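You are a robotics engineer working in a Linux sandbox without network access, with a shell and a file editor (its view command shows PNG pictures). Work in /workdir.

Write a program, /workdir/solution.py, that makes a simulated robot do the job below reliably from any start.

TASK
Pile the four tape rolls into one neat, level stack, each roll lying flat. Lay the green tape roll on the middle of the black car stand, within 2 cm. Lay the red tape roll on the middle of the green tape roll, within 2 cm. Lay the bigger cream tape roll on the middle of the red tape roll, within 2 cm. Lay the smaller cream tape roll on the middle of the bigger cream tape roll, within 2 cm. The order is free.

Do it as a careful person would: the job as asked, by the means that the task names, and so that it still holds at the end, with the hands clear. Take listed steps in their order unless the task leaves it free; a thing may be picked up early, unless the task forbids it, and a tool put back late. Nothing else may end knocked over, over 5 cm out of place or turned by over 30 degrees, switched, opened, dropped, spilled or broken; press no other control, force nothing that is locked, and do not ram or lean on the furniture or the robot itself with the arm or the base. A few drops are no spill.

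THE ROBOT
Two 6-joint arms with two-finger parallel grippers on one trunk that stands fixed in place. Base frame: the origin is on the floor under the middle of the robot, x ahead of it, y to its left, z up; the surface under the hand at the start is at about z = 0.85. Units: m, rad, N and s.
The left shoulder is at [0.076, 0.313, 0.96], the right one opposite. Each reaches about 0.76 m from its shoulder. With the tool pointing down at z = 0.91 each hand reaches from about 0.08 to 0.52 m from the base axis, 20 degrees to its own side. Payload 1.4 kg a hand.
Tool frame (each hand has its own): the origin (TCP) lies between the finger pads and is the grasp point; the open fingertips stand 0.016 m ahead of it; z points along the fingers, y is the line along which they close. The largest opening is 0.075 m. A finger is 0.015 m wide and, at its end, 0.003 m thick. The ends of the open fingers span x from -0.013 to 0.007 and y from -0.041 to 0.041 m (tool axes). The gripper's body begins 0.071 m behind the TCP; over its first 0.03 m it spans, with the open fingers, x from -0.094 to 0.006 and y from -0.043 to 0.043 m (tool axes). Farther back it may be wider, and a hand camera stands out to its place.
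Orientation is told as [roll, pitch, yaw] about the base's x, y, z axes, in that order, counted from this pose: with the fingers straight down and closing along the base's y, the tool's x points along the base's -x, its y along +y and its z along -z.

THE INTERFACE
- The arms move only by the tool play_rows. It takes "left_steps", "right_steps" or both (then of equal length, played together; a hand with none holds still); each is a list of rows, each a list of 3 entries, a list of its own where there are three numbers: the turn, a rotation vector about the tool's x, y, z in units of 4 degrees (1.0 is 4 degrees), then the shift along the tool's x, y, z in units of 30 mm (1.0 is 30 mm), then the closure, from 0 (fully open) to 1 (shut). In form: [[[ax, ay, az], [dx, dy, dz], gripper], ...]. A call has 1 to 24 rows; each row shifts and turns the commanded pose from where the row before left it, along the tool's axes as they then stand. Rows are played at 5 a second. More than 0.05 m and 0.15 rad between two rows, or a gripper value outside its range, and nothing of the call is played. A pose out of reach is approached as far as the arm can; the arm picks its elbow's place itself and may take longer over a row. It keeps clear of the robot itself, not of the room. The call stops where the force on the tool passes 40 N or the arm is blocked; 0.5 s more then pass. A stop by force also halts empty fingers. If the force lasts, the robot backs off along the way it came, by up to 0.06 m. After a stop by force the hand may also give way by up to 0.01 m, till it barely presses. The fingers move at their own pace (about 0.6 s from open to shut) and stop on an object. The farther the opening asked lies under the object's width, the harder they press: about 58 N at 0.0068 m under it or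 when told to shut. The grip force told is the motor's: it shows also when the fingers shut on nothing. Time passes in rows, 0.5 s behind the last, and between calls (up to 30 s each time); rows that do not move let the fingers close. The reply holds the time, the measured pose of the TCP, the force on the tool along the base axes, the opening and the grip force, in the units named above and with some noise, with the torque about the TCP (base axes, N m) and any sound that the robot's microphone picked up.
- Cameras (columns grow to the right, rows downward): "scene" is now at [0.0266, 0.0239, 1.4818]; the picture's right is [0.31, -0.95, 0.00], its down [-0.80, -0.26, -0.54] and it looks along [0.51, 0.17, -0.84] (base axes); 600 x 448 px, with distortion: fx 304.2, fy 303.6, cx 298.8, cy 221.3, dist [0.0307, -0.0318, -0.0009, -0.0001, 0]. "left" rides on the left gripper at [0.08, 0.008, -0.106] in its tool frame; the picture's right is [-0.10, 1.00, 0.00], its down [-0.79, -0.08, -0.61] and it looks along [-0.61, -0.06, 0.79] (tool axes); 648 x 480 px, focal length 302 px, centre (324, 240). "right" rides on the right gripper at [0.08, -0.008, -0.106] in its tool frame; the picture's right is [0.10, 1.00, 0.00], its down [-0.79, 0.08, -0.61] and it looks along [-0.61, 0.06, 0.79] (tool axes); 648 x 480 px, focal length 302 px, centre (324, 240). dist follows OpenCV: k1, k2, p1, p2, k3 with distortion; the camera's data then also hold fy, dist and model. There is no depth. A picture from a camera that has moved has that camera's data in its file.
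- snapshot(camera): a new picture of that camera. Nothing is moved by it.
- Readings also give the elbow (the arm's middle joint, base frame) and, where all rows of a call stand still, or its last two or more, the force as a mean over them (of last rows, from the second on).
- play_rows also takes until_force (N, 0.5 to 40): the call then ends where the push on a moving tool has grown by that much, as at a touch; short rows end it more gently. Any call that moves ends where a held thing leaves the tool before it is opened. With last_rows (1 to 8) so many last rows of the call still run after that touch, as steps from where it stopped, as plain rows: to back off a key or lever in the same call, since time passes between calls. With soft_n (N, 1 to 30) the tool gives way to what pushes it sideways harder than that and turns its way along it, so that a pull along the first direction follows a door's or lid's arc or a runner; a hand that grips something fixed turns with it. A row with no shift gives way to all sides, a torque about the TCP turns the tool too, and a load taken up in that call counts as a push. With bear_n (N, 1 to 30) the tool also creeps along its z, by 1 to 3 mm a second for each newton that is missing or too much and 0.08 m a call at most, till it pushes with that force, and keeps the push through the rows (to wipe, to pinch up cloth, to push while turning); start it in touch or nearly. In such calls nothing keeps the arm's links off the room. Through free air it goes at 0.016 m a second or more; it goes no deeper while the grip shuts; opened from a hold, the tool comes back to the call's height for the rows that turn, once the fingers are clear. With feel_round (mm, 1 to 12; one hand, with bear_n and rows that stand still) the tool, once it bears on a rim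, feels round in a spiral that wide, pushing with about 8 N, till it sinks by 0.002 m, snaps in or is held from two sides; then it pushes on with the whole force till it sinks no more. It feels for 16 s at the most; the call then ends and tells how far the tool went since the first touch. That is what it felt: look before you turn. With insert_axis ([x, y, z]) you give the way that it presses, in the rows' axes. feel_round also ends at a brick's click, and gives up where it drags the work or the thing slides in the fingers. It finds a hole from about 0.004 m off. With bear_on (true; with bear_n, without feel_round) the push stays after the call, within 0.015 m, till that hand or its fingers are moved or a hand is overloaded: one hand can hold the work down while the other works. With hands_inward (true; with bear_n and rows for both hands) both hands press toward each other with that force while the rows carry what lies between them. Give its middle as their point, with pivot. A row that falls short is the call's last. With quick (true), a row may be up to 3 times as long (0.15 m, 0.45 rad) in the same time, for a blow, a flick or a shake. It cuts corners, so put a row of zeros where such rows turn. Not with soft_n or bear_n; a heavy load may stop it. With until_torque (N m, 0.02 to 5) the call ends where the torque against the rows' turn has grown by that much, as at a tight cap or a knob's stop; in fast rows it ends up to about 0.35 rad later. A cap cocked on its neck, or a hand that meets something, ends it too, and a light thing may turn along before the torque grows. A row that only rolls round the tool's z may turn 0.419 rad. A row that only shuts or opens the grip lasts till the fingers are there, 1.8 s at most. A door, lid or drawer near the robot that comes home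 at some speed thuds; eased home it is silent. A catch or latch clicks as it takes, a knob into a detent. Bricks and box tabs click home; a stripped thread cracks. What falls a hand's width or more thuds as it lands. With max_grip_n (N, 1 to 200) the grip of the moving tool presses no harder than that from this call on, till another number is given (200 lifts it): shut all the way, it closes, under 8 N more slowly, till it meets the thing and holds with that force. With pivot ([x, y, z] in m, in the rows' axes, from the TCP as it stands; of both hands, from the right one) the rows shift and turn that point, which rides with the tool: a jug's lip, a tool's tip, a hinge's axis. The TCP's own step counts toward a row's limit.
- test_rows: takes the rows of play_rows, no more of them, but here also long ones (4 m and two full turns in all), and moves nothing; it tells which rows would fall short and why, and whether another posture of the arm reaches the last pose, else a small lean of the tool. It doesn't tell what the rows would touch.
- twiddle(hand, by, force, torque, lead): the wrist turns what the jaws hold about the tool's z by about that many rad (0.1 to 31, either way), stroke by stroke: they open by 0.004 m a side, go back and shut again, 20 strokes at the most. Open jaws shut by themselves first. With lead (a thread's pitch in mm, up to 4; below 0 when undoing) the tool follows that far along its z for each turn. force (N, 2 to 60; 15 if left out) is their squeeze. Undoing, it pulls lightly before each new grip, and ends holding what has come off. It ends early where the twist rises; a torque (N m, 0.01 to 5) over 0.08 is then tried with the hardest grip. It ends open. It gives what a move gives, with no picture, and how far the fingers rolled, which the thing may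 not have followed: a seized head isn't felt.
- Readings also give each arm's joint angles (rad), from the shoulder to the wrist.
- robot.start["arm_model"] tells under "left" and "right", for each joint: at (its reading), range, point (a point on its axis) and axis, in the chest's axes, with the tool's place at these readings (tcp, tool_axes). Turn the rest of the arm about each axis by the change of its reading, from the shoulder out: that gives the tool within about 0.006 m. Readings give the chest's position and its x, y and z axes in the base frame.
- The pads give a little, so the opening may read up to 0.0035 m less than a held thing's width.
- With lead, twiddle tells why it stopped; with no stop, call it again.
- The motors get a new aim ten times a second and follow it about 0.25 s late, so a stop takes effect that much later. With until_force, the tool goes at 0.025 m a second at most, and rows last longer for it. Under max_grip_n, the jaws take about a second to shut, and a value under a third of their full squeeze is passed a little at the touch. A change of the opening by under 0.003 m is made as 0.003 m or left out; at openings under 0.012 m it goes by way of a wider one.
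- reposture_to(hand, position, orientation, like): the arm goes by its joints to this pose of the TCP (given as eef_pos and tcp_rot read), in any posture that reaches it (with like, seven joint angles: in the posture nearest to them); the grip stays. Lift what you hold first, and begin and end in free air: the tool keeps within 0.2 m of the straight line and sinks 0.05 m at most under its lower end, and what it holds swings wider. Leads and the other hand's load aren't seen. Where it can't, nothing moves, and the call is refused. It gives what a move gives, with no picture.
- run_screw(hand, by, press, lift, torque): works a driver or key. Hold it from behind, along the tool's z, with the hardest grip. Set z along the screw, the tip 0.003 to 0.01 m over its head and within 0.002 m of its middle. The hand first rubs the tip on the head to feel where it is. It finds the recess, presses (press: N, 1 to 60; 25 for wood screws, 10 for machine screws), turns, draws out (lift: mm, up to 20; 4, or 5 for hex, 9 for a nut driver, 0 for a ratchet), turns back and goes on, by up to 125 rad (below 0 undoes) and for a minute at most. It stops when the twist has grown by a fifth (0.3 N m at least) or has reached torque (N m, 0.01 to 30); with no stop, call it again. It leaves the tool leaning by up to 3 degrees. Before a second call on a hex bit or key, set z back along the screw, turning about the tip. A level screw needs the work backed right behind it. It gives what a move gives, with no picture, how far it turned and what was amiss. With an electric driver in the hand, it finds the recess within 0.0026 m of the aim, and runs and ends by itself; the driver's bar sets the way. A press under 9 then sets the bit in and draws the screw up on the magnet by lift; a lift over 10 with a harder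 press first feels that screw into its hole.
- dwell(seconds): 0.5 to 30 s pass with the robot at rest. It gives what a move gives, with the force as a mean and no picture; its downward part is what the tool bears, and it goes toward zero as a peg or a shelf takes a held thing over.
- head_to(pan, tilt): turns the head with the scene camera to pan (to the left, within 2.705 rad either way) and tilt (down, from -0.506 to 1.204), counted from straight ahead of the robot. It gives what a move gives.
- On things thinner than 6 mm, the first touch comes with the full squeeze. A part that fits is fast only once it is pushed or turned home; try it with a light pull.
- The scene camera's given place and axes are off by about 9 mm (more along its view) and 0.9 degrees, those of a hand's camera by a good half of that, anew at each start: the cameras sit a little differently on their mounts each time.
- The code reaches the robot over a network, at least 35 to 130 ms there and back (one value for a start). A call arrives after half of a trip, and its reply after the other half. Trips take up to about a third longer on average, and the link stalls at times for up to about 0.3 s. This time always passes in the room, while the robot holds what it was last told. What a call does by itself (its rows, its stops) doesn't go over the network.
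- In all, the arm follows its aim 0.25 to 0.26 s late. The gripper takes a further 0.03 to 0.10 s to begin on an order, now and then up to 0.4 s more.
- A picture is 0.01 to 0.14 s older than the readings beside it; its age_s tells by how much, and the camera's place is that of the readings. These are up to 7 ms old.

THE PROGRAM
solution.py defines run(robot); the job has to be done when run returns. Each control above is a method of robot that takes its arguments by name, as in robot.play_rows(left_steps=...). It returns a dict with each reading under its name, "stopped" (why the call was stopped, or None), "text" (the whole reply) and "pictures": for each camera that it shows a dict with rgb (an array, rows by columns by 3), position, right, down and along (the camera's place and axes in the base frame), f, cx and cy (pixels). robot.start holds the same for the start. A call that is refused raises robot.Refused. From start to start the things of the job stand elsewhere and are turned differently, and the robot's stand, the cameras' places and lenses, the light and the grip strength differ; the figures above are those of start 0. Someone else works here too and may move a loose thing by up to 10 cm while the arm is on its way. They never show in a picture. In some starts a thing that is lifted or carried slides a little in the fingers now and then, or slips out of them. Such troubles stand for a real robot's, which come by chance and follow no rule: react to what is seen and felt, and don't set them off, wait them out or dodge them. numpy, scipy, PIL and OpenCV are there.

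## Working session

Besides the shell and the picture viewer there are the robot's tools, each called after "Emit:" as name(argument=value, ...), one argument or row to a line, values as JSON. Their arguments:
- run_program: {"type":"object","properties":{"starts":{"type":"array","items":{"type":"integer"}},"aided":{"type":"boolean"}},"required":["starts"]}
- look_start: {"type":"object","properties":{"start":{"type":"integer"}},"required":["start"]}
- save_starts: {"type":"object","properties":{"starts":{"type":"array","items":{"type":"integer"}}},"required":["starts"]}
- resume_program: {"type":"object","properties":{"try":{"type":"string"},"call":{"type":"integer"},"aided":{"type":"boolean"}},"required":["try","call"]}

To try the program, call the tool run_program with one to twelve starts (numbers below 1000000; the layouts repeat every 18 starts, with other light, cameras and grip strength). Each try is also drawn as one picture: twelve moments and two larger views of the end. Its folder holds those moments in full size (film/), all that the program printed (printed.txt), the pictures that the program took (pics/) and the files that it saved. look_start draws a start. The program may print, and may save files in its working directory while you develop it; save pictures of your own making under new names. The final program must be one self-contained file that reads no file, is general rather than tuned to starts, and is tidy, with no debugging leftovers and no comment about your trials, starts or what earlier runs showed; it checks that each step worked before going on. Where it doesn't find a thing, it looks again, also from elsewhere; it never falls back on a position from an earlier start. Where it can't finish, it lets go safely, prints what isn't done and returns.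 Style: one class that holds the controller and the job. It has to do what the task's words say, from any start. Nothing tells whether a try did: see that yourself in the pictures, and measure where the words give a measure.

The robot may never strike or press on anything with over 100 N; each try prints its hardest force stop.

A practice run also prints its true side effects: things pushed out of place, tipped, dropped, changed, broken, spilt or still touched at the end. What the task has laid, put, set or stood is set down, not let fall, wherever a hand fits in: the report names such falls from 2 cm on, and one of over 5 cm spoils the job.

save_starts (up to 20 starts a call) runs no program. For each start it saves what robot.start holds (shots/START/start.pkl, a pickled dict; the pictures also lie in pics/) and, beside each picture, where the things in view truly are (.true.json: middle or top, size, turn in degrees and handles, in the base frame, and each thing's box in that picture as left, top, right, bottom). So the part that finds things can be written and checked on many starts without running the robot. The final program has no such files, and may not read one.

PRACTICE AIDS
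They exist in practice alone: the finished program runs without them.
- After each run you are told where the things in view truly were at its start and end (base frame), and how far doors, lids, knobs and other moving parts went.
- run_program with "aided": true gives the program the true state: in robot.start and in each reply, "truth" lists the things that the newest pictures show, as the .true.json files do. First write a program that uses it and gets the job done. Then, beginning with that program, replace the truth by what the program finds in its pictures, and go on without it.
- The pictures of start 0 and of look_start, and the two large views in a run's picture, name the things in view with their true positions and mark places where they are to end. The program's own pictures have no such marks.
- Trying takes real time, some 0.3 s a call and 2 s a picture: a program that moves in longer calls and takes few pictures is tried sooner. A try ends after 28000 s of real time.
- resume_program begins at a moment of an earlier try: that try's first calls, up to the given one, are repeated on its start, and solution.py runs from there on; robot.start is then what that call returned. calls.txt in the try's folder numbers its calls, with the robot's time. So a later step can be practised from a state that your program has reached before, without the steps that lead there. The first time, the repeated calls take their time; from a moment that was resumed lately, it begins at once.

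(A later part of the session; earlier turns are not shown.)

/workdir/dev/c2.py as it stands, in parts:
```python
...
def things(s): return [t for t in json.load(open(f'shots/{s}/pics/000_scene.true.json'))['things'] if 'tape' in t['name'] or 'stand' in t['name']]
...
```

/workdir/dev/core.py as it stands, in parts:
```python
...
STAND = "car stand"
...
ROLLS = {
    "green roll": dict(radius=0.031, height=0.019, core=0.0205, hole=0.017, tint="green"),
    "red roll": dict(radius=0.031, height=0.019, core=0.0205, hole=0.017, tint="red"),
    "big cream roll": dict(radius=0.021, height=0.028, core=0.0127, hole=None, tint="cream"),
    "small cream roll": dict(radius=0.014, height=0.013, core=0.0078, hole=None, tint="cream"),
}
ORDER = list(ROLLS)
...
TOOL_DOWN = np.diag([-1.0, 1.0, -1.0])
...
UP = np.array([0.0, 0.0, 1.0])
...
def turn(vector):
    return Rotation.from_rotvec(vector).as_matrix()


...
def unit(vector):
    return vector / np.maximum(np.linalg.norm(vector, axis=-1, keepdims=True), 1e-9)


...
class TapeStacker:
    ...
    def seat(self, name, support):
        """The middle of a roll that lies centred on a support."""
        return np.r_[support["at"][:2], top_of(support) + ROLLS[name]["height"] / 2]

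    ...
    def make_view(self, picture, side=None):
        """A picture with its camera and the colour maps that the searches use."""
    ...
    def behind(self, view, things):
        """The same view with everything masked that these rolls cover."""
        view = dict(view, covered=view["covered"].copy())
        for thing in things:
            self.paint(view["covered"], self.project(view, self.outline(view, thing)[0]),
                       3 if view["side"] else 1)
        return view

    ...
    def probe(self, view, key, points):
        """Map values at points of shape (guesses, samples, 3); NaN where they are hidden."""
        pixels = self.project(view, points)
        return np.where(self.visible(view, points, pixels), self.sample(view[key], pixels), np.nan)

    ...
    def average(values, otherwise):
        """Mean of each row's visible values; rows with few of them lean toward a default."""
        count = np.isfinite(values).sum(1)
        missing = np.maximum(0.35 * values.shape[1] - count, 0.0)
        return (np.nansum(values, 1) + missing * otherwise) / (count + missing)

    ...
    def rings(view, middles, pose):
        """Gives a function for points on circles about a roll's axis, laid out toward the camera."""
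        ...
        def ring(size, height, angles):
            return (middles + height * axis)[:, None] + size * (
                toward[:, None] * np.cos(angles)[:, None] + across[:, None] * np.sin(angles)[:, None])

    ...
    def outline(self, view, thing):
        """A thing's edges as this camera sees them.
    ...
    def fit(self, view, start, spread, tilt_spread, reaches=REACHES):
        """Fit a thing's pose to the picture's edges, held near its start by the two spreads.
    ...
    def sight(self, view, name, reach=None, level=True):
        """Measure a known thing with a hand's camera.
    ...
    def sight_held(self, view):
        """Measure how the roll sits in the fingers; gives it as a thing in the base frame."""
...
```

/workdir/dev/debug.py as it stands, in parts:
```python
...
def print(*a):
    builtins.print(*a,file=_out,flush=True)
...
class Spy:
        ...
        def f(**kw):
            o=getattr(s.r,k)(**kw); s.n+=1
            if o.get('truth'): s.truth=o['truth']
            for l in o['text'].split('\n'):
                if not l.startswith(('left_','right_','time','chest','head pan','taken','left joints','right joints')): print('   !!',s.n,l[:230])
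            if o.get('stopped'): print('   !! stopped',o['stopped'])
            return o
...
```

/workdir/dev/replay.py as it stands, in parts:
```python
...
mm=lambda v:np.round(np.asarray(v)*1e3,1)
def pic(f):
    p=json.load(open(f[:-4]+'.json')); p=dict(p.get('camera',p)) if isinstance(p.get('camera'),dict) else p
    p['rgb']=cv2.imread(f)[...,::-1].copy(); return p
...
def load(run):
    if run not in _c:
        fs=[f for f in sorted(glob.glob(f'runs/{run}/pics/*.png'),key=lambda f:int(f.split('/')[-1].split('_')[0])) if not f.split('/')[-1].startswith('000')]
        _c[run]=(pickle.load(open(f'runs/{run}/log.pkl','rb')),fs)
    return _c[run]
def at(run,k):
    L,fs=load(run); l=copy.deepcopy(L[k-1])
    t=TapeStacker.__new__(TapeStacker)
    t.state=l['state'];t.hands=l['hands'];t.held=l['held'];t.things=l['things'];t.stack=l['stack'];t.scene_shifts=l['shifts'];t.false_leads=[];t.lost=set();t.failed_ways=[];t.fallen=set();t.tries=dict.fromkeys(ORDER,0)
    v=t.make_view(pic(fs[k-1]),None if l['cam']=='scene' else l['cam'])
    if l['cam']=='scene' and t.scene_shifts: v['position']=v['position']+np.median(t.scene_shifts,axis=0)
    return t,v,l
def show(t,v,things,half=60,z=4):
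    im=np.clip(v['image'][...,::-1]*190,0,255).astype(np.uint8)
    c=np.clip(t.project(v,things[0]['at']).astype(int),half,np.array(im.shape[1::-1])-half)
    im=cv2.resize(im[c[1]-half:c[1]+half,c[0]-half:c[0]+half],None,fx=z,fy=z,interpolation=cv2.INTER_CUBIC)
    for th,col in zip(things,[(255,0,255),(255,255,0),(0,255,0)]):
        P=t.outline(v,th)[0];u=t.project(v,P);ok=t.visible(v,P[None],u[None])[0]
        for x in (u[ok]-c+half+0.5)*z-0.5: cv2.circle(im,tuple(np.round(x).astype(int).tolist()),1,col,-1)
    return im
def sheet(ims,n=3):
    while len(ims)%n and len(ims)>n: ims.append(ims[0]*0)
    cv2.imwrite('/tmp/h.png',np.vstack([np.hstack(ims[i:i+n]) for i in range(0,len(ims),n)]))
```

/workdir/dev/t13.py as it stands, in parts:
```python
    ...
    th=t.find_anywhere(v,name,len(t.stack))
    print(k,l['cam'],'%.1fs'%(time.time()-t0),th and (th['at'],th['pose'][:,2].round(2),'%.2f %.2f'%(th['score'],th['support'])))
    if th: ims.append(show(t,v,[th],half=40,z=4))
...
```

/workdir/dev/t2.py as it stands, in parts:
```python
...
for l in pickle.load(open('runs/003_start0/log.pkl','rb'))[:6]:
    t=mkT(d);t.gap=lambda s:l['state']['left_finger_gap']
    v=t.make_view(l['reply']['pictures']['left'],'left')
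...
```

```bash
cd /workdir && cat > dev/t32.py <<'E'
exec(open('dev/replay.py').read())
N='small cream roll'
rng=np.random.default_rng(0)
t,v,l=at('025_start122',44)
t.state=dict(t.state); t.state['right_finger_gap']=0.0545
P=lambda k:t.make_view(pic(f'runs/024_start122/pics/{k:03d}_right.png'),'right')
for k in (190,195,199,201):
    v=P(k); th=t.sight(v,N,0.045 if k==190 else None)
print(mm(t.hands['right']['mount_shifts']))
tool=v['tool']; H=dict(side='right',name=N,troubles=0,pose=tool.T@th['pose'],at=tool.T@(th['at']-v['tcp'])*[1,0,1])
t.held=dict(H)
ks=(204,208,211,215,221,225,227,229,234)
t.state['right_finger_gap']=0.0262
V={k:P(k) for k in ks}
for i in range(24):
  t.held=dict(H,at=H['at']+rng.normal(0,0.001,3)*[1,0,1],pose=turn([0,rng.normal(0,0.015),0])@H['pose'])
  gap=rng.uniform(0.0255,0.0268); out=[]
  for k in ks:
    v=dict(V[k],gap=gap+rng.normal(0,0.0002))
    try: r=t.sight_held(v)
    except RuntimeError as e: out.append('X'); continue
    a=mm(t.held['at']); out.append('%5.1f %4.1f %2.0f %.2f'%(a[0],a[2],np.degrees(np.arctan2(-t.held['pose'][0,2],-t.held['pose'][2,2])),r['support']))
  print('%.4f'%gap,' |'.join(out[:6]))
E
python3 dev/t32.py
```

```text
[[-5.4  3.1  1.2]]
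0.0266   7.9 12.6 53 0.82 |  9.9 14.4 50 0.92 | 10.0 14.1 50 0.94 | 10.0 14.0 51 0.86 | 13.1 13.0 46 0.89 | 12.6 13.8 46 0.91
0.0259   7.6 13.0 52 0.79 | 10.9 12.7 50 0.89 | 10.8 12.8 50 0.86 | 10.6 12.9 51 0.82 | 14.1 11.4 46 0.89 | 13.2 12.8 46 0.88
0.0257   7.0 14.0 51 0.78 | -6.3 19.6 55 0.88 | -7.4 21.5 55 0.84 |-13.5 31.7 55 0.78 |-15.9 33.3 56 0.67 |-16.7 34.6 57 0.84
0.0258   8.6 11.3 53 0.83 | -6.7 19.6 54 0.88 | -7.8 22.0 54 0.88 |-13.8 32.1 56 0.81 |-16.7 34.9 58 0.74 |-16.9 35.2 58 0.86
0.0260   7.8 14.8 58 0.81 | 10.0 14.2 50 0.93 | 10.8 12.8 50 0.82 | 10.3 13.4 51 0.85 | 14.0 11.4 46 0.89 | 12.9 13.3 46 0.91
0.0261   7.8 12.7 52 0.80 |  9.9 14.2 50 0.93 | 10.8 12.8 50 0.83 | 10.4 13.2 51 0.85 | 13.1 13.0 46 0.89 | 13.0 13.2 46 0.89
0.0256   7.1 14.0 51 0.79 | -6.0 19.0 55 0.88 | -7.7 21.9 55 0.88 |-13.6 31.8 55 0.78 |-15.4 32.5 56 0.67 |-16.1 33.8 57 0.79
0.0265   7.8 12.6 52 0.83 | 10.0 14.2 50 0.92 | 10.4 13.4 50 0.88 |  9.9 14.1 51 0.87 | 13.2 12.9 46 0.89 | 12.7 13.7 46 0.90
0.0267   7.9 12.4 52 0.84 |  9.7 14.6 50 0.91 |  9.9 14.3 50 0.90 |  9.7 14.5 51 0.90 | 10.9 16.8 46 0.95 | 11.1 16.4 45 0.91
0.0262   8.6 11.3 53 0.80 | 10.4 13.4 50 0.89 | 10.6 13.1 50 0.86 | 10.2 13.6 51 0.86 | 11.6 15.4 46 0.89 | 12.7 13.7 46 0.90
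0.0267   8.9 12.8 58 0.84 |  9.1 15.7 49 0.92 | 10.0 14.2 50 0.92 | 10.0 14.0 51 0.86 | 11.3 16.0 46 0.93 | 12.2 14.5 46 0.90
0.0256   8.0 14.7 58 0.81 | 11.5 11.7 50 0.84 | 12.5 10.0 50 0.78 | 11.5 11.5 51 0.80 | 15.1  9.6 46 0.90 | 14.3 10.9 46 0.87
0.0257   8.2 12.1 52 0.81 | 11.1 12.4 50 0.87 | 11.3 12.0 50 0.83 | 10.7 12.8 51 0.82 | 14.6 10.4 46 0.89 | 14.2 11.0 46 0.88
0.0267   7.3 13.5 52 0.83 | 10.1 14.1 50 0.94 |  9.9 14.3 50 0.92 |  9.8 14.4 51 0.89 | 11.4 15.8 46 0.92 | 12.5 14.0 46 0.89
0.0257   8.7 11.4 53 0.80 | -6.2 18.8 54 0.88 | -7.1 20.8 54 0.83 |-13.4 31.4 55 0.78 |-15.3 32.4 56 0.67 |-16.5 34.2 57 0.84
0.0261   7.3 13.6 51 0.81 | 10.1 13.9 50 0.91 | 10.5 13.2 50 0.86 | 10.2 13.6 51 0.84 | 14.3 10.9 46 0.88 | 13.4 12.4 46 0.87
0.0261   8.0 12.3 52 0.81 | 10.3 13.7 50 0.89 | 10.9 12.7 50 0.83 | 10.5 13.1 51 0.86 | 14.4 10.8 46 0.89 | 13.0 13.2 46 0.90
0.0263   7.6 13.0 51 0.83 | 10.0 14.1 50 0.92 | 10.6 13.2 50 0.86 | 10.0 14.0 51 0.87 | 13.1 13.0 46 0.89 | 12.9 13.3 46 0.88
0.0265   7.3 13.5 52 0.83 | 10.1 14.0 50 0.92 | 10.3 13.7 50 0.90 | 10.1 13.7 51 0.86 | 10.8 16.9 46 0.95 | 12.3 14.4 46 0.89
0.0264   8.6 11.6 53 0.83 | 10.3 13.8 50 0.88 | 10.2 13.7 50 0.89 | 10.1 13.8 51 0.86 | 14.2 13.8 58 0.90 | 14.2 13.5 57 0.79
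0.0265   8.0 12.3 53 0.82 | 10.9 12.7 50 0.89 | 10.6 13.2 50 0.88 | 10.2 13.6 51 0.84 | 13.2 12.9 46 0.89 | 12.7 13.7 46 0.90
0.0263   7.9 12.5 52 0.81 | 10.8 12.9 50 0.89 | 10.6 13.1 50 0.89 | 10.0 13.9 51 0.87 | 11.8 15.1 46 0.90 | 12.5 14.0 46 0.89
0.0259   7.7 15.0 58 0.81 | 10.3 13.7 50 0.92 | 11.1 12.2 50 0.79 | 10.4 13.2 51 0.86 | 14.2 11.2 46 0.89 | 13.7 11.9 46 0.89
0.0258   7.9 14.7 58 0.83 | 10.6 13.1 50 0.87 | 11.3 12.0 50 0.80 | 10.8 12.7 51 0.82 | 14.7 10.3 46 0.89 | 13.7 11.9 46 0.88
```

```bash
cd /workdir && cat > dev/t33.py <<'E'
exec(open('dev/t32.py').read().split('for i in range(24)')[0])
ims=[]
for k,a,tl in ((204,(7,14),51),(208,(-6.3,19.6),55),(211,(-7.4,21.5),55),(215,(-13.5,31.7),55),(221,(-15.9,33.3),56),(225,(-16.7,34.6),57)):
    t.held=dict(H,at=np.array([a[0],0,a[1]])/1e3,pose=turn([0,np.arctan2(-H['pose'][0,2],-H['pose'][2,2])*0+np.radians(tl)-np.arctan2(-H['pose'][0,2],-H['pose'][2,2]),0])@H['pose'])
    v=dict(V[k],gap=0.0257); r=t.sight_held(v); print(k,mm(t.held['at']),r['support'],r['shown'],np.degrees(np.arctan2(-t.held['pose'][0,2],-t.held['pose'][2,2])))
    ims.append(show(t,v,[r],half=60,z=4))
sheet(ims)
E
python3 dev/t33.py
```

```text
[[-5.4  3.1  1.2]]
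204 [ 8.4  0.1 11.7] 0.7575757575757576 1.0 52.426124243608214
208 [-6.8  0.3 20.2] 0.8793103448275862 1.0 54.279869112590696
211 [-7.7  0.2 22. ] 0.8620689655172413 1.0 54.914330948398316
215 [-13.7  -0.4  31.9] 0.7586206896551724 1.0 55.358859047726156
221 [-17.   -0.7  35. ] 0.6896551724137931 1.0 56.98229115922598
225 [-16.8  -0.7  34.9] 0.8620689655172413 1.0 57.39534269035504
```

View /tmp/h.png

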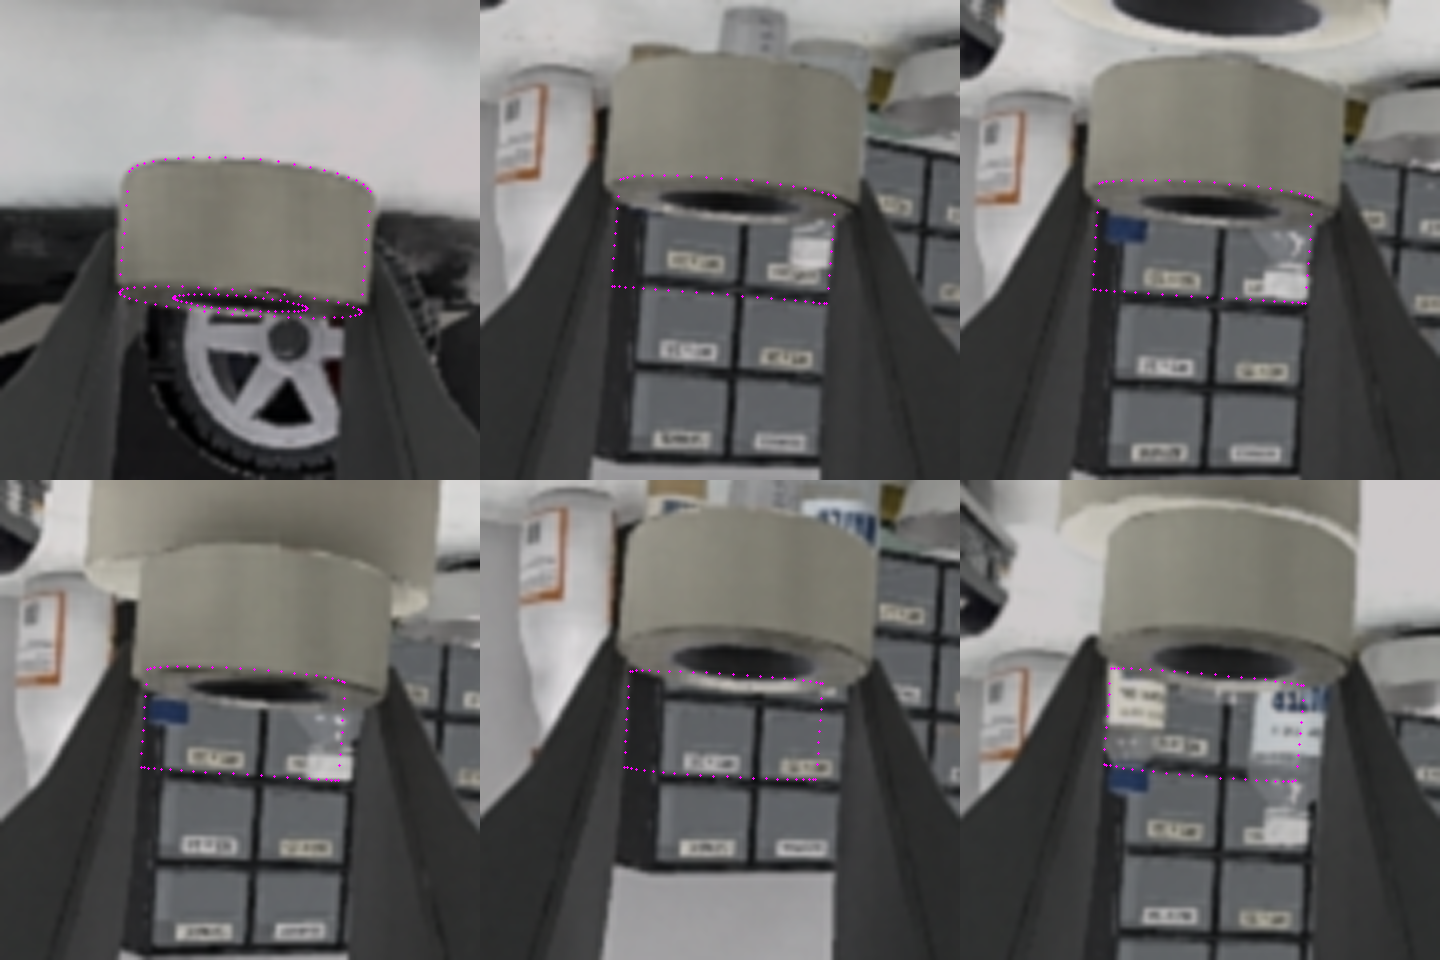

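```bash
cd /workdir && cat > dev/t34.py <<'E'
exec(open('dev/replay.py').read())
import os
rows=[]
for run in sorted(os.listdir('runs')):
    if not os.path.exists(f'runs/{run}/log.pkl') or int(run[:3])<10: continue
    L,fs=load(run)
    if len(L)!=len(fs): continue
    for k,l in enumerate(L,1):
        if l['held'] and l['cam']==l['held']['side']:
            try:
                t,v,l=at(run,k); r=t.sight_held(v)
            except Exception as e: print(run,k,repr(e)[:80]); continue
            roll=ROLLS[r['name']]; ring=t.rings(v,r['at'][None],r['pose']); near=np.linspace(-1.0,1.0,7)
            wall=np.hstack([ring(roll['radius'],s*roll['height'],near) for s in(-0.25,0,0.25)])
            tint=t.average(t.probe(v,roll['tint'],wall),0.5)[0]
            n=len(t.outline(v,r)[0])
            rows.append((run,k,r['name'],r['support'],tint,n,r['shown'],*mm(t.held['at']),np.degrees(np.arctan2(-t.held['pose'][0,2],-t.held['pose'][2,2]))))
pickle.dump(rows,open('/tmp/held.pkl','wb'))
for n in ORDER:
    R=[r for r in rows if r[2]==n]; A=np.array([r[3:] for r in R])
    print(n,len(R)); 
    for j,nm in enumerate('sup tint n shown x y z tilt'.split()): print('   ',nm,np.percentile(A[:,j],[0,1,5,50,95,99,100]).round(2))
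    print('   lowest tint',[(R[i][0],R[i][1],round(R[i][4],2)) for i in np.argsort(A[:,1])[:5]])
E
time python3 dev/t34.py
```

```text
015_start20 9 RuntimeError("the green roll can't be made out in the fingers")
green roll 292
    sup [0.63 0.68 0.76 0.9  0.97 0.98 0.99]
    tint [0.66 0.67 0.7  0.82 1.   1.   1.  ]
    n [ 54. 176. 176. 178. 178. 178. 178.]
    shown [0.93 0.94 1.   1.   1.   1.   1.  ]
    x [-1.7  -1.5  -0.4   1.9   5.54  9.23  9.9 ]
    y [-0.4 -0.3 -0.3  0.   0.2  5.9  6. ]
    z [ 6.7   6.79  7.6  10.8  14.44 16.53 17.3 ]
    tilt [ 6.38  7.35 11.91 18.41 39.22 48.12 48.57]
   lowest tint [('011_start5', 8, np.float64(0.66)), ('014_start35', 11, np.float64(0.66)), ('014_start35', 9, np.float64(0.66)), ('015_start23', 14, np.float64(0.67)), ('025_start125', 7, np.float64(0.67))]
red roll 283
    sup [0.56 0.66 0.7  0.91 0.98 0.99 0.99]
    tint [0.11 0.57 0.62 0.7  0.82 0.86 0.89]
    n [ 54. 178. 178. 178. 178. 178. 178.]
    shown [1. 1. 1. 1. 1. 1. 1.]
    x [-4.2  -0.2   0.5   2.7   5.9   7.82  8.  ]
    y [-0.4  -0.32 -0.3  -0.1   0.2   0.3   0.3 ]
    z [ 8.    8.1   8.71 10.6  15.44 17.12 20.2 ]
    tilt [11.51 12.15 17.93 24.85 47.79 48.53 59.95]
   lowest tint [('017_start41', 10, np.float64(0.11)), ('014_start35', 24, np.float64(0.56)), ('014_start35', 25, np.float64(0.57)), ('019_start56', 17, np.float64(0.57)), ('015_start28', 28, np.float64(0.58))]
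big cream roll 252
    sup [0.72 0.76 0.79 0.89 0.96 0.98 1.  ]
    tint [0.93 0.97 0.99 1.   1.   1.   1.  ]
    n [ 58.  58.  58. 132. 132. 132. 132.]
    shown [1. 1. 1. 1. 1. 1. 1.]
    x [-3.9  -2.7  -2.29  1.45  6.5  10.24 10.8 ]
    y [-0.5 -0.5 -0.4 -0.1  0.3  0.4  0.5]
    z [ 1.9   3.95  5.66  8.8  13.6  17.1  17.2 ]
    tilt [12.   12.21 23.24 37.44 48.28 52.27 53.3 ]
   lowest tint [('019_start56', 26, np.float64(0.93)), ('019_start68', 30, np.float64(0.96)), ('015_start20', 50, np.float64(0.96)), ('025_start125', 32, np.float64(0.97)), ('015_start28', 47, np.float64(0.97))]
small cream roll 243
    sup [0.66 0.74 0.76 0.89 0.96 0.97 0.98]
    tint [0.9  0.97 1.   1.   1.   1.   1.  ]
    n [ 58.  58.  58. 132. 132. 132. 132.]
    shown [1. 1. 1. 1. 1. 1. 1.]
    x [ 0.    0.28  1.    5.3  10.3  12.46 12.9 ]
    y [-0.5  -0.46 -0.4   0.2   0.4   0.5   0.5 ]
    z [ 5.5   6.28  6.91 11.5  14.79 15.5  16.4 ]
    tilt [12.92 13.57 23.41 42.51 53.52 55.16 55.74]
   lowest tint [('011_start16', 51, np.float64(0.9)), ('015_start20', 67, np.float64(0.95)), ('015_start20', 68, np.float64(0.96)), ('015_start20', 69, np.float64(0.97)), ('019_start56', 33, np.float64(0.97))]
real	1m14.191s
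user	1m12.474s
sys	0m0.907s
```

```bash
cd /workdir && cat > dev/t35.py <<'E'
exec(open('dev/replay.py').read())
rows=pickle.load(open('/tmp/held.pkl','rb'))
sel=[r for r in rows if r[4]<0.5 or abs(r[8])>2 or r[3]<0.66]
ims=[]
for r in sel:
    print(r[:3],np.round(r[3:],2))
for run,k in [r[:2] for r in sel][:8]+[('015_start20',9)]:
    t,v,l=at(run,k)
    try: th=t.sight_held(v)
    except RuntimeError: th=dict(name=t.held['name'],at=v['tcp']+v['tool']@t.held['at'],pose=v['tool']@t.held['pose'])
    im=show(t,v,[th],half=110,z=2); cv2.putText(im,f'{run} {k}',(5,22),0,.7,(0,255,255),2); ims.append(im)
sheet(ims)
E
python3 dev/t35.py
```

```text
('011_start6', 7, 'green roll') [  0.63   0.96 178.     1.     4.4   -0.1    9.7   46.88]
('011_start6', 49, 'small cream roll') [ 0.66  1.   58.    1.    9.   -0.    6.8  52.09]
('015_start22', 5, 'green roll') [  0.72   0.8  178.     0.94   3.     5.6   13.2   24.21]
('015_start22', 10, 'green roll') [  0.67   0.86 178.     0.94  -0.4    5.4   15.6   23.78]
('015_start22', 11, 'green roll') [  0.94   0.79 178.     0.93   1.1    6.    13.5   24.26]
('015_start22', 12, 'green roll') [  0.93   0.8  178.     0.94   1.3    5.9   13.3   24.4 ]
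('015_start22', 13, 'green roll') [  0.98   0.81 178.     0.93   1.4    5.9   13.2   24.47]
('015_start22', 14, 'green roll') [  0.98   0.92 178.     0.94   1.3    5.9   12.9   23.83]
('016_start39', 10, 'red roll') [  0.63   0.75 178.     1.     3.2   -0.2   10.4   48.31]
('017_start41', 10, 'red roll') [ 0.56  0.11 54.    1.   -4.2  -0.1  20.2  59.95]
('017_start44', 11, 'red roll') [  0.65   0.78 178.     1.     3.4   -0.1   11.3   48.1 ]
```

View /tmp/h.png

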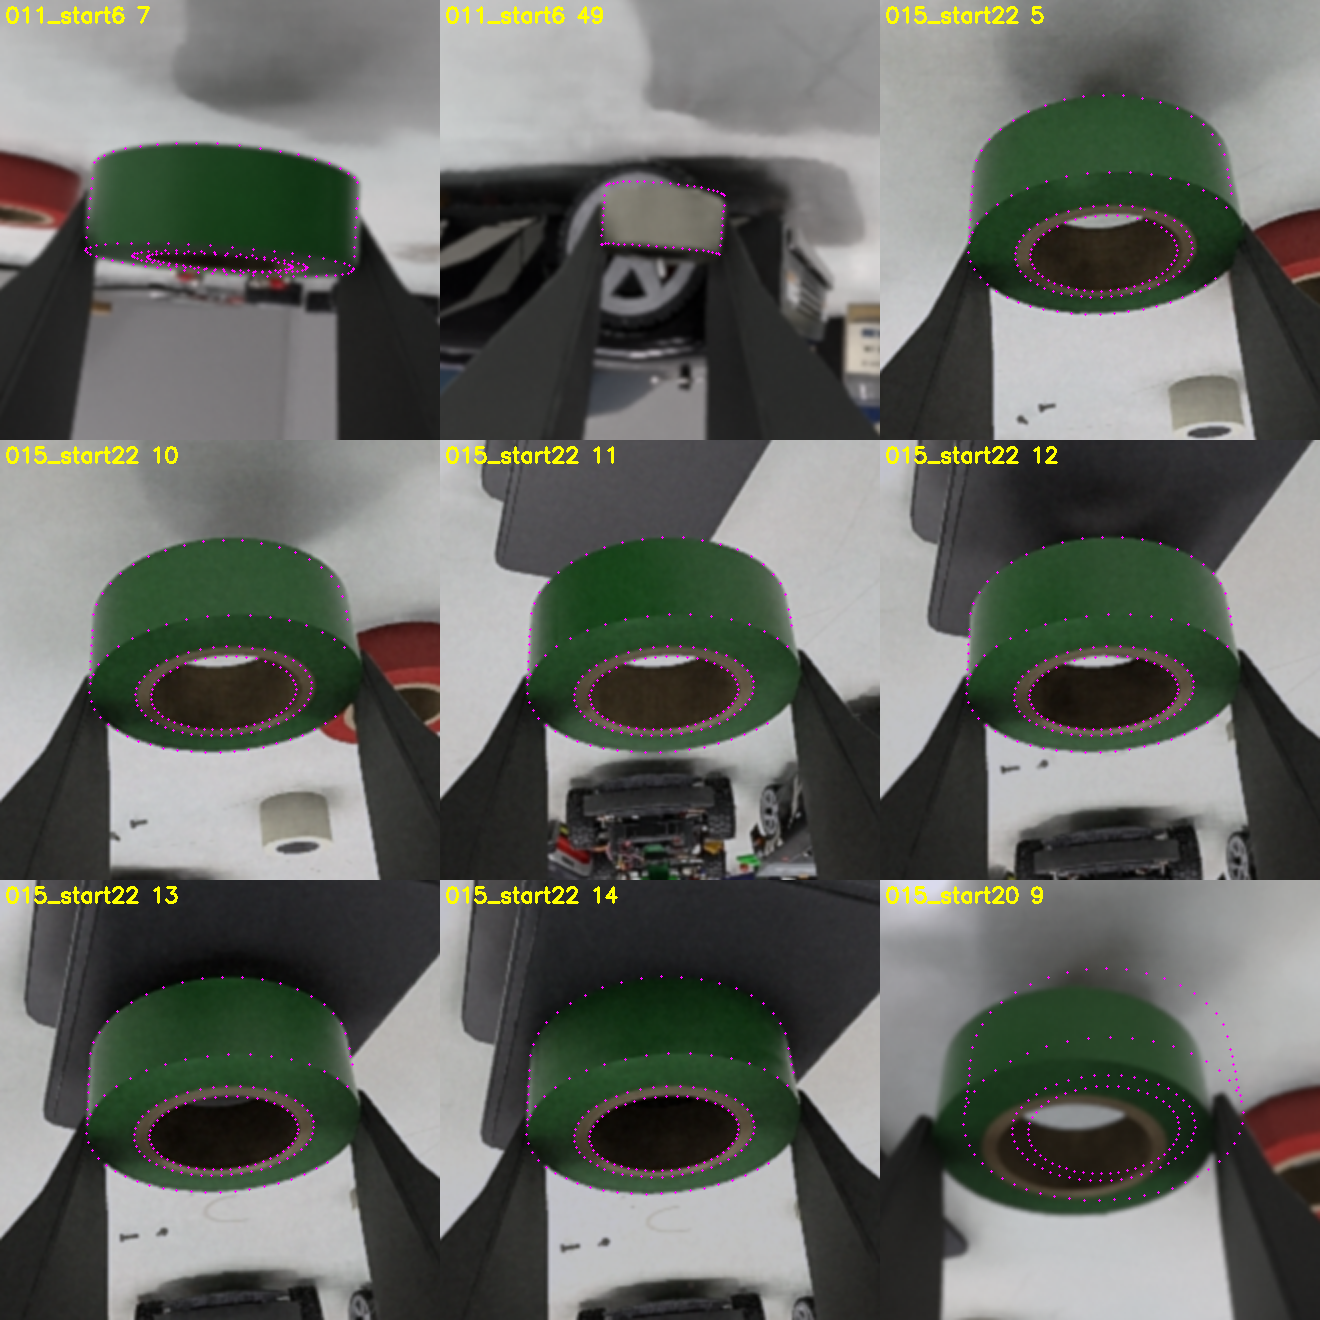

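```bash
cd /workdir && cat > dev/t36.py <<'E'
exec(open('dev/replay.py').read())
rows=pickle.load(open('/tmp/held.pkl','rb'))
res={n:[] for n in ORDER}
for r in rows[::3]:
    if int(r[0][:3])<16: continue
    t,v,l=at(r[0],r[1]); h=dict(t.held); o=[v['gap']*1e3]
    for g in (0.0005,0.001,0.0015,0.002,0.003):
        PAD_GIVE=g; t.held=dict(h); t.sight_held(v); o.append(t.sight_held(v)['support'])
    res[r[2]].append(o)
for n in ORDER:
    A=np.array(res[n]); print(n,len(A),'gap',np.percentile(A[:,0],[0,10,50,90,100]),'support',A[:,1:].mean(0).round(3))
    lo=A[A[:,0]<np.percentile(A[:,0],25)]; print('    narrow quarter',lo[:,1:].mean(0).round(3))
E
time python3 dev/t36.py
```

```text
green roll 31 gap [59.5 59.7 60.4 61.  61.2] support [0.865 0.886 0.894 0.898 0.899]
    narrow quarter [0.846 0.867 0.905 0.919 0.925]
red roll 35 gap [59.2 59.7 60.7 61.1 61.2] support [0.867 0.881 0.887 0.885 0.883]
    narrow quarter [0.824 0.861 0.899 0.897 0.885]
big cream roll 33 gap [37.7  38.   38.2  39.38 39.4 ] support [0.832 0.878 0.902 0.899 0.84 ]
    narrow quarter [0.78  0.83  0.875 0.902 0.871]
small cream roll 31 gap [25.9 26.  26.6 27.  27.2] support [0.863 0.874 0.878 0.875 0.876]
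    narrow quarter [0.825 0.853 0.875 0.867 0.871]
real	0m51.420s
user	0m51.417s
sys	0m0.180s
```

```bash
cd /workdir && cat > dev/t37.py <<'E'
exec(open('dev/replay.py').read())
import os
res={n:[] for n in ORDER}
for run in sorted(os.listdir('runs')):
    if not os.path.exists(f'runs/{run}/log.pkl') or int(run[:3])<int(sys.argv[1]): continue
    L,fs=load(run)
    if not L or not L[-1]['truth'] or len(L[-1]['stack'])<4: continue
    T=sorted([np.array(t['centre']) for t in L[-1]['truth'] if 'tape' in t['name'] or 'stand' in t['name']],key=lambda c:c[2])
    if len(T)!=5: continue
    for i,n in enumerate(ORDER):
        ls=[l for l in L if l['held'] and l['held']['name']==n and l['cam']==l['held']['side']]
        if not ls: continue
        l=ls[-1]; s=l['cam']; ax=Rotation.from_euler('xyz',l['state'][s+'_tcp_rot']).as_matrix()@TOOL_DOWN
        h=unit(-ax[:,0]*[1,1,0]+ax[:,2]*[1,1,0]); d=T[i+1]-T[i]
        res[n].append((d@h*1e3,d@np.cross(UP,h)*1e3,l['state'][s+'_finger_gap']*1e3))
for n in ORDER:
    A=np.array(res[n]); print(n,len(A),'mean',A.mean(0).round(1),'sd',A.std(0).round(1),'corr with gap %.2f'%np.corrcoef(A[:,0],A[:,2])[0,1])
E
python3 dev/t37.py 15
```

```text
green roll 25 mean [ 0.7  0.2 60.4] sd [2.1 1.9 0.6] corr with gap -0.01
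red roll 25 mean [ 0.5  0.1 60.6] sd [2.  1.  0.6] corr with gap -0.05
big cream roll 26 mean [-0.4  0.  38.5] sd [1.6 1.  0.6] corr with gap -0.05
small cream roll 26 mean [ 0.3  0.4 26.5] sd [2.3 1.  0.4] corr with gap -0.35
```

```bash
cd /workdir && ls runs/024_start114/pics | grep png | sort -n | sed -n 14,32p | tr '\n' ' '; echo; ls runs/024_start125/pics | grep png | sort -n | sed -n 8,26p | tr '\n' ' '; echo; sed -n 60,84p runs/025_start114/out.txt | cut -c1-190;  sed -n 14,44p runs/025_start125/out.txt | cut -c1-190
```

```text
048_right.png 051_scene.png 055_left.png 060_left.png 064_left.png 066_left.png 070_left.png 074_left.png 079_left.png 083_left.png 087_left.png 092_left.png 097_scene.png 101_right.png 106_right.png 110_right.png 112_right.png 115_right.png 118_right.png 
020_left.png 028_scene.png 032_left.png 038_left.png 042_left.png 046_left.png 048_left.png 052_left.png 057_left.png 062_left.png 064_left.png 069_left.png 074_scene.png 078_left.png 083_left.png 087_left.png 090_left.png 093_left.png 097_left.png 
    nudge 1 err [-0.4 -0.5  0.6] spare 58 F [-3.4, 1.2, -1.8]
 #18 call 66 t=89 left tcp [0.5263 0.087  0.8704] F [-3.4, 1.2, -1.8] gap 0.0751
    red roll: [0.5291 0.0864 0.8581] d [ 0.2  0.3 -0. ] sl 0 sup 0.93 shown 1.00 sc 0.83 lean [-2.3  0.2  1.1] 
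  gap 0.0 -> 0.0608 19.0
 #19 call 69 t=93 left tcp [0.5253 0.0879 0.9021] F [-1.8, -0.3, -2.2] gap 0.0608
    held [0.5268 0.0871 0.8879] in tool [ 4.  -0.1 13.8] n [-0.408  0.003 -0.913] tilt 1.1 sup 0.90
  place (None, np.float64(-1.0036034992772573))
 #20 call 72 t=102 left tcp [ 0.3278 -0.1166  0.9903] F [-3.8, 5.6, -4.3] gap 0.0608
    held [ 0.3287 -0.1183  0.976 ] in tool [ 4.1 -0.2 13.8] n [-0.408  0.004 -0.913] tilt 0.2 sup 0.76
    green roll: [ 0.3364 -0.1196  0.9102] d [ 8.   1.7 -1.7] sl 0 sup 0.94 shown 0.69 sc 0.97 lean [-2.4  0.7  1.1] mount [-11.5   2.3  14.2]
    nudge 3 err [-0.3  0.1  1.8] spare 31 F [-3.5, 6.9, -2.7]
 #21 call 76 t=106 left tcp [ 0.3361 -0.118   0.967 ] F [-3.5, 6.9, -2.7] gap 0.0608
    held [ 0.3369 -0.1193  0.9529] in tool [ 4.4 -0.1 13.5] n [-0.411  0.002 -0.911] tilt 0.4 sup 0.78
    green roll: [ 0.3374 -0.1195  0.9098] d [ 1.   0.1 -0.4] sl 0 sup 0.94 shown 0.51 sc 0.97 lean [-2.4  0.6  1.1] 
    nudge 3 err [-0.8 -0.4  0.4] spare 38 F [-2.5, 3.2, -2.1]
 #22 call 80 t=109 left tcp [ 0.3368 -0.1187  0.9495] F [-2.5, 3.2, -2.1] gap 0.0608
    held [ 0.3375 -0.1198  0.9355] in tool [ 4.5 -0.1 13.3] n [-0.415  0.    -0.91 ] tilt 0.4 sup 0.85
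    green roll: [ 0.338  -0.1192  0.9107] d [0.6 0.4 0.9] sl 0 sup 0.75 shown 0.29 sc 0.97 lean [-2.4  0.4  1.1] 
    nudge 1 err [-0.8  0.2  1.8] spare 41 F [4.5, -7.5, 3.3]
  gap 0.075 -> 0.0749 0.0
 #23 call 85 t=115 left tcp [ 0.3377 -0.1173  0.9923] F [-6.5, 9.0, -4.5] gap 0.0749
    red roll: [ 0.3384 -0.119   0.9292] d [ 1.1 -0.3 -1.3] sl 0 sup 0.81 shown 1.00 sc 0.66 lean [-2.4  0.4  1.1] mount [-11.6   2.3  14.3]
    green roll: [ 0.3389 -0.1189  0.9094] d [ 0.9  0.2 -1.3] sl 0 sup 0.92 shown 0.13 sc 0.97 lean [-2.4  0.4  1.1] 
The red roll lies on the green roll, 0 mm off its middle.
 #24 call 89 t=123 scene [('i', 0.336, -0.123, 0.911), ('c', 0.336, -0.123, 0.876), ('i', 0.336, -0.124, 0.93), ('m', 0.622, 0.022, 0.864), ('l', 0.686, -0.151, 0.856)]
    green roll: [0.4172 0.2035 0.8613] d [0.1 0.4 0.9] sl 0 sup 0.99 shown 1.00 sc 0.94 lean [-0.3  2.6  0.1] 
  gap 0.0 -> 0.0604 17.7
 #6 call 21 t=32 left tcp [0.4143 0.2038 0.9059] F [3.5, -0.6, -2.4] gap 0.0604
    held [0.4151 0.2035 0.8948] in tool [ 1.4 -0.1 11.1] n [-0.212  0.005 -0.977] tilt 1.1 sup 0.86
  place (None, np.float64(-0.6450691188870323))
 #7 call 23 t=37 left tcp [0.4321 0.0232 0.9687] F [-5.2, 4.1, -3.1] gap 0.0604
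    held [0.4327 0.0228 0.9577] in tool [ 1.6 -0.  10.9] n [-0.215  0.003 -0.977] tilt 0.1 sup 0.96
    car stand: [0.4525 0.007  0.9053] d [ 19.9 -12.6   3.7] sl 0 sup 0.70 shown 0.56 sc 0.61 lean [-0.1  3.   0. ] mount [-3.   2.1  1.5]
    nudge 3 err [ 1.9 -1.9  8.6] spare 11 F [-4.0, 3.0, -2.0]
 #8 call 27 t=43 left tcp [0.4539 0.0063 0.9564] F [-4.0, 3.0, -2.0] gap 0.0597
    held [0.4546 0.0058 0.9457] in tool [ 1.7 -0.  10.5] n [-0.231  0.003 -0.973] tilt 0.3 sup 0.89
    car stand: [0.4317 0.0161 0.9079] d [-20.8   9.    2.6] sl 0 sup 0.92 shown 0.40 sc 0.51 lean [-2.3  3.4  0.6] 
    nudge 3 err [-0.3  0.4  0.9] spare 36 F [-3.6, 2.6, -3.0]
 #9 call 31 t=48 left tcp [0.4296 0.0161 0.9508] F [-3.6, 2.6, -3.0] gap 0.0597
    held [0.4301 0.0158 0.9403] in tool [ 1.9  0.  10.3] n [-0.233  0.003 -0.972] tilt 0.2 sup 0.91
    car stand: [0.4328 0.0169 0.9071] d [ 1.2  0.8 -0.8] sl 0 sup 0.83 shown 0.54 sc 0.51 lean [-2.3  3.3  0.6] 
    nudge 1 err [-0.2 -1.1  0.1] spare 43 F [5.0, -3.7, 1.9]
 #10 call 33 t=50 left tcp [0.432  0.0166 0.934 ] F [5.0, -3.7, 1.9] gap 0.0597
    held [0.4324 0.0163 0.9236] in tool [ 2.   0.  10.2] n [-0.234  0.003 -0.972] tilt 0.0 sup 0.90
    car stand: [0.4342 0.0174 0.9067] d [ 1.4  0.5 -0.4] sl 0 sup 0.89 shown 0.54 sc 0.51 lean [-2.3  3.2  0.6] 
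    nudge 1 err [-0.6  0.5  0.6] spare 42 F [-6.0, 3.2, -2.5]
 #11 call 35 t=52 left tcp [0.4335 0.0186 0.9341] F [-6.0, 3.2, -2.5] gap 0.0597
    held [0.4339 0.0183 0.9237] in tool [ 2.   0.  10.2] n [-0.234  0.004 -0.972] tilt 0.1 sup 0.91
    car stand: [0.4341 0.0175 0.9056] d [-0.1  0.  -1.2] sl 0 sup 0.89 shown 0.54 sc 0.51 lean [-2.2  3.1  0.6] 
    nudge 1 err [-0.5 -0.4  3.2] spare 45 F [4.6, -3.2, 4.5]
  gap 0.075 -> 0.0745 0.0
 #12 call 40 t=58 left tcp [0.4324 0.0182 0.9728] F [-5.1, 4.0, -3.1] gap 0.0745
    green roll: [0.4355 0.0175 0.9143] d [ 2.   0.5 -2.9] sl 2 sup 0.98 shown 1.00 sc 1.00 lean [-2.2  3.1  0.6] mount [-3.   2.1  1.5]
    car stand: [0.434  0.0172 0.9034] d [-0.2 -0.3 -2.2] sl 0 sup 0.72 shown 0.71 sc 0.51 lean [-2.2  3.1  0.6] 
The green roll lies on the car stand, 2 mm off its middle.
 #13 call 43 t=64 scene [('i', 0.436, 0.023, 0.911), ('c', 0.434, 0.021, 0.876), ('i', 0.573, 0.176, 0.859), ('m', 0.686, 0.15, 0.864), ('l', 0.678, -0.047, 0.856)]
```

```bash
cd /workdir && cat > dev/t38.py <<'E'
exec(open('dev/replay.py').read())
ims=[]
for s,k0,ks,name,below in ((114,20,(79,83,87,92),'red roll','green roll'),(125,7,(52,57,62,64,69),'green roll',STAND)):
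    t,v,l=at(f'025_start{s}',k0)
    t.state=dict(t.state)
    for k in ks:
        last=k==ks[-1]
        if last: 
            t.things[name]=dict(name=name,at=t.seat(name,t.things[below]),pose=np.eye(3)); t.held=None; t.state['left_finger_gap']=0.075
        v=t.make_view(pic(f'runs/024_start{s}/pics/{k:03d}_left.png'),'left')
        try:
            r=t.sight(v,name,0.016,level=False) if last else t.sight_held(v)
            vb=t.behind(v,[r]); f=t.fit(vb,t.things[below],0.004,0.012)
            print(s,k,v['tcp'],r['at'],'%.2f'%r['support'],'| plain fit',f['at'],'%.2f %.2f'%(f['support'],f['shown']))
            b=t.sight(vb,below,0.045 if k==ks[0] else None,level=not last)
            print('      ',b['at'],'%.2f %.2f'%(b['support'],b['shown']))
        except RuntimeError as e: print('      ',e); b=f
        im=show(t,vb,[b,r],half=190,z=1); cv2.putText(im,f'{s} {k}',(5,22),0,.7,(0,255,255),2); ims.append(im)
    if s==114: ims.append(im*0)
sheet(ims,5)
E
python3 dev/t38.py
```

```text
114 79 [ 0.3388 -0.1169  0.9583] [ 0.3403 -0.1195  0.9498] 0.79 | plain fit [ 0.3285 -0.1225  0.9104] 0.09 0.58
       the green roll is not where it was
114 83 [ 0.3395 -0.1156  0.9433] [ 0.3408 -0.118   0.9349] 0.85 | plain fit [ 0.3295 -0.1217  0.9128] 0.04 0.28
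       [ 0.3425 -0.1237  0.9077] 0.88 0.22
114 87 [ 0.3407 -0.1178  0.944 ] [ 0.3423 -0.1204  0.9357] 0.85 | plain fit [ 0.3424 -0.1212  0.9104] 0.75 0.29
       [ 0.3423 -0.1212  0.9104] 0.75 0.29
114 92 [ 0.34   -0.1178  0.9867] [ 0.3379 -0.1261  0.9294] 0.84 | plain fit [ 0.3419 -0.1218  0.9103] 0.05 0.23
       the green roll is not where it was
125 52 [0.4507 0.0087 0.9492] [0.4536 0.0063 0.9356] 0.95 | plain fit [0.4317 0.0196 0.8994] 0.15 0.42
       [0.4342 0.0151 0.9073] 0.87 0.47
125 57 [0.4461 0.0111 0.9533] [0.4494 0.0088 0.9396] 0.94 | plain fit [0.4346 0.017  0.9069] 0.86 0.45
       [0.4346 0.017  0.9069] 0.86 0.45
125 62 [0.4465 0.013  0.9348] [0.4496 0.0109 0.9211] 0.96 | plain fit [0.4343 0.0164 0.9065] 0.91 0.48
       [0.4343 0.0164 0.9065] 0.91 0.48
125 64 [0.4484 0.0121 0.9358] [0.4516 0.01   0.9221] 0.97 | plain fit [0.4347 0.0169 0.9059] 0.93 0.46
       [0.4347 0.0169 0.9059] 0.93 0.46
125 69 [0.4408 0.0169 0.9722] [0.4523 0.0109 0.9147] 0.99 | plain fit [0.4351 0.0173 0.9075] 0.80 0.54
       [0.4351 0.0173 0.9075] 0.80 0.54
```

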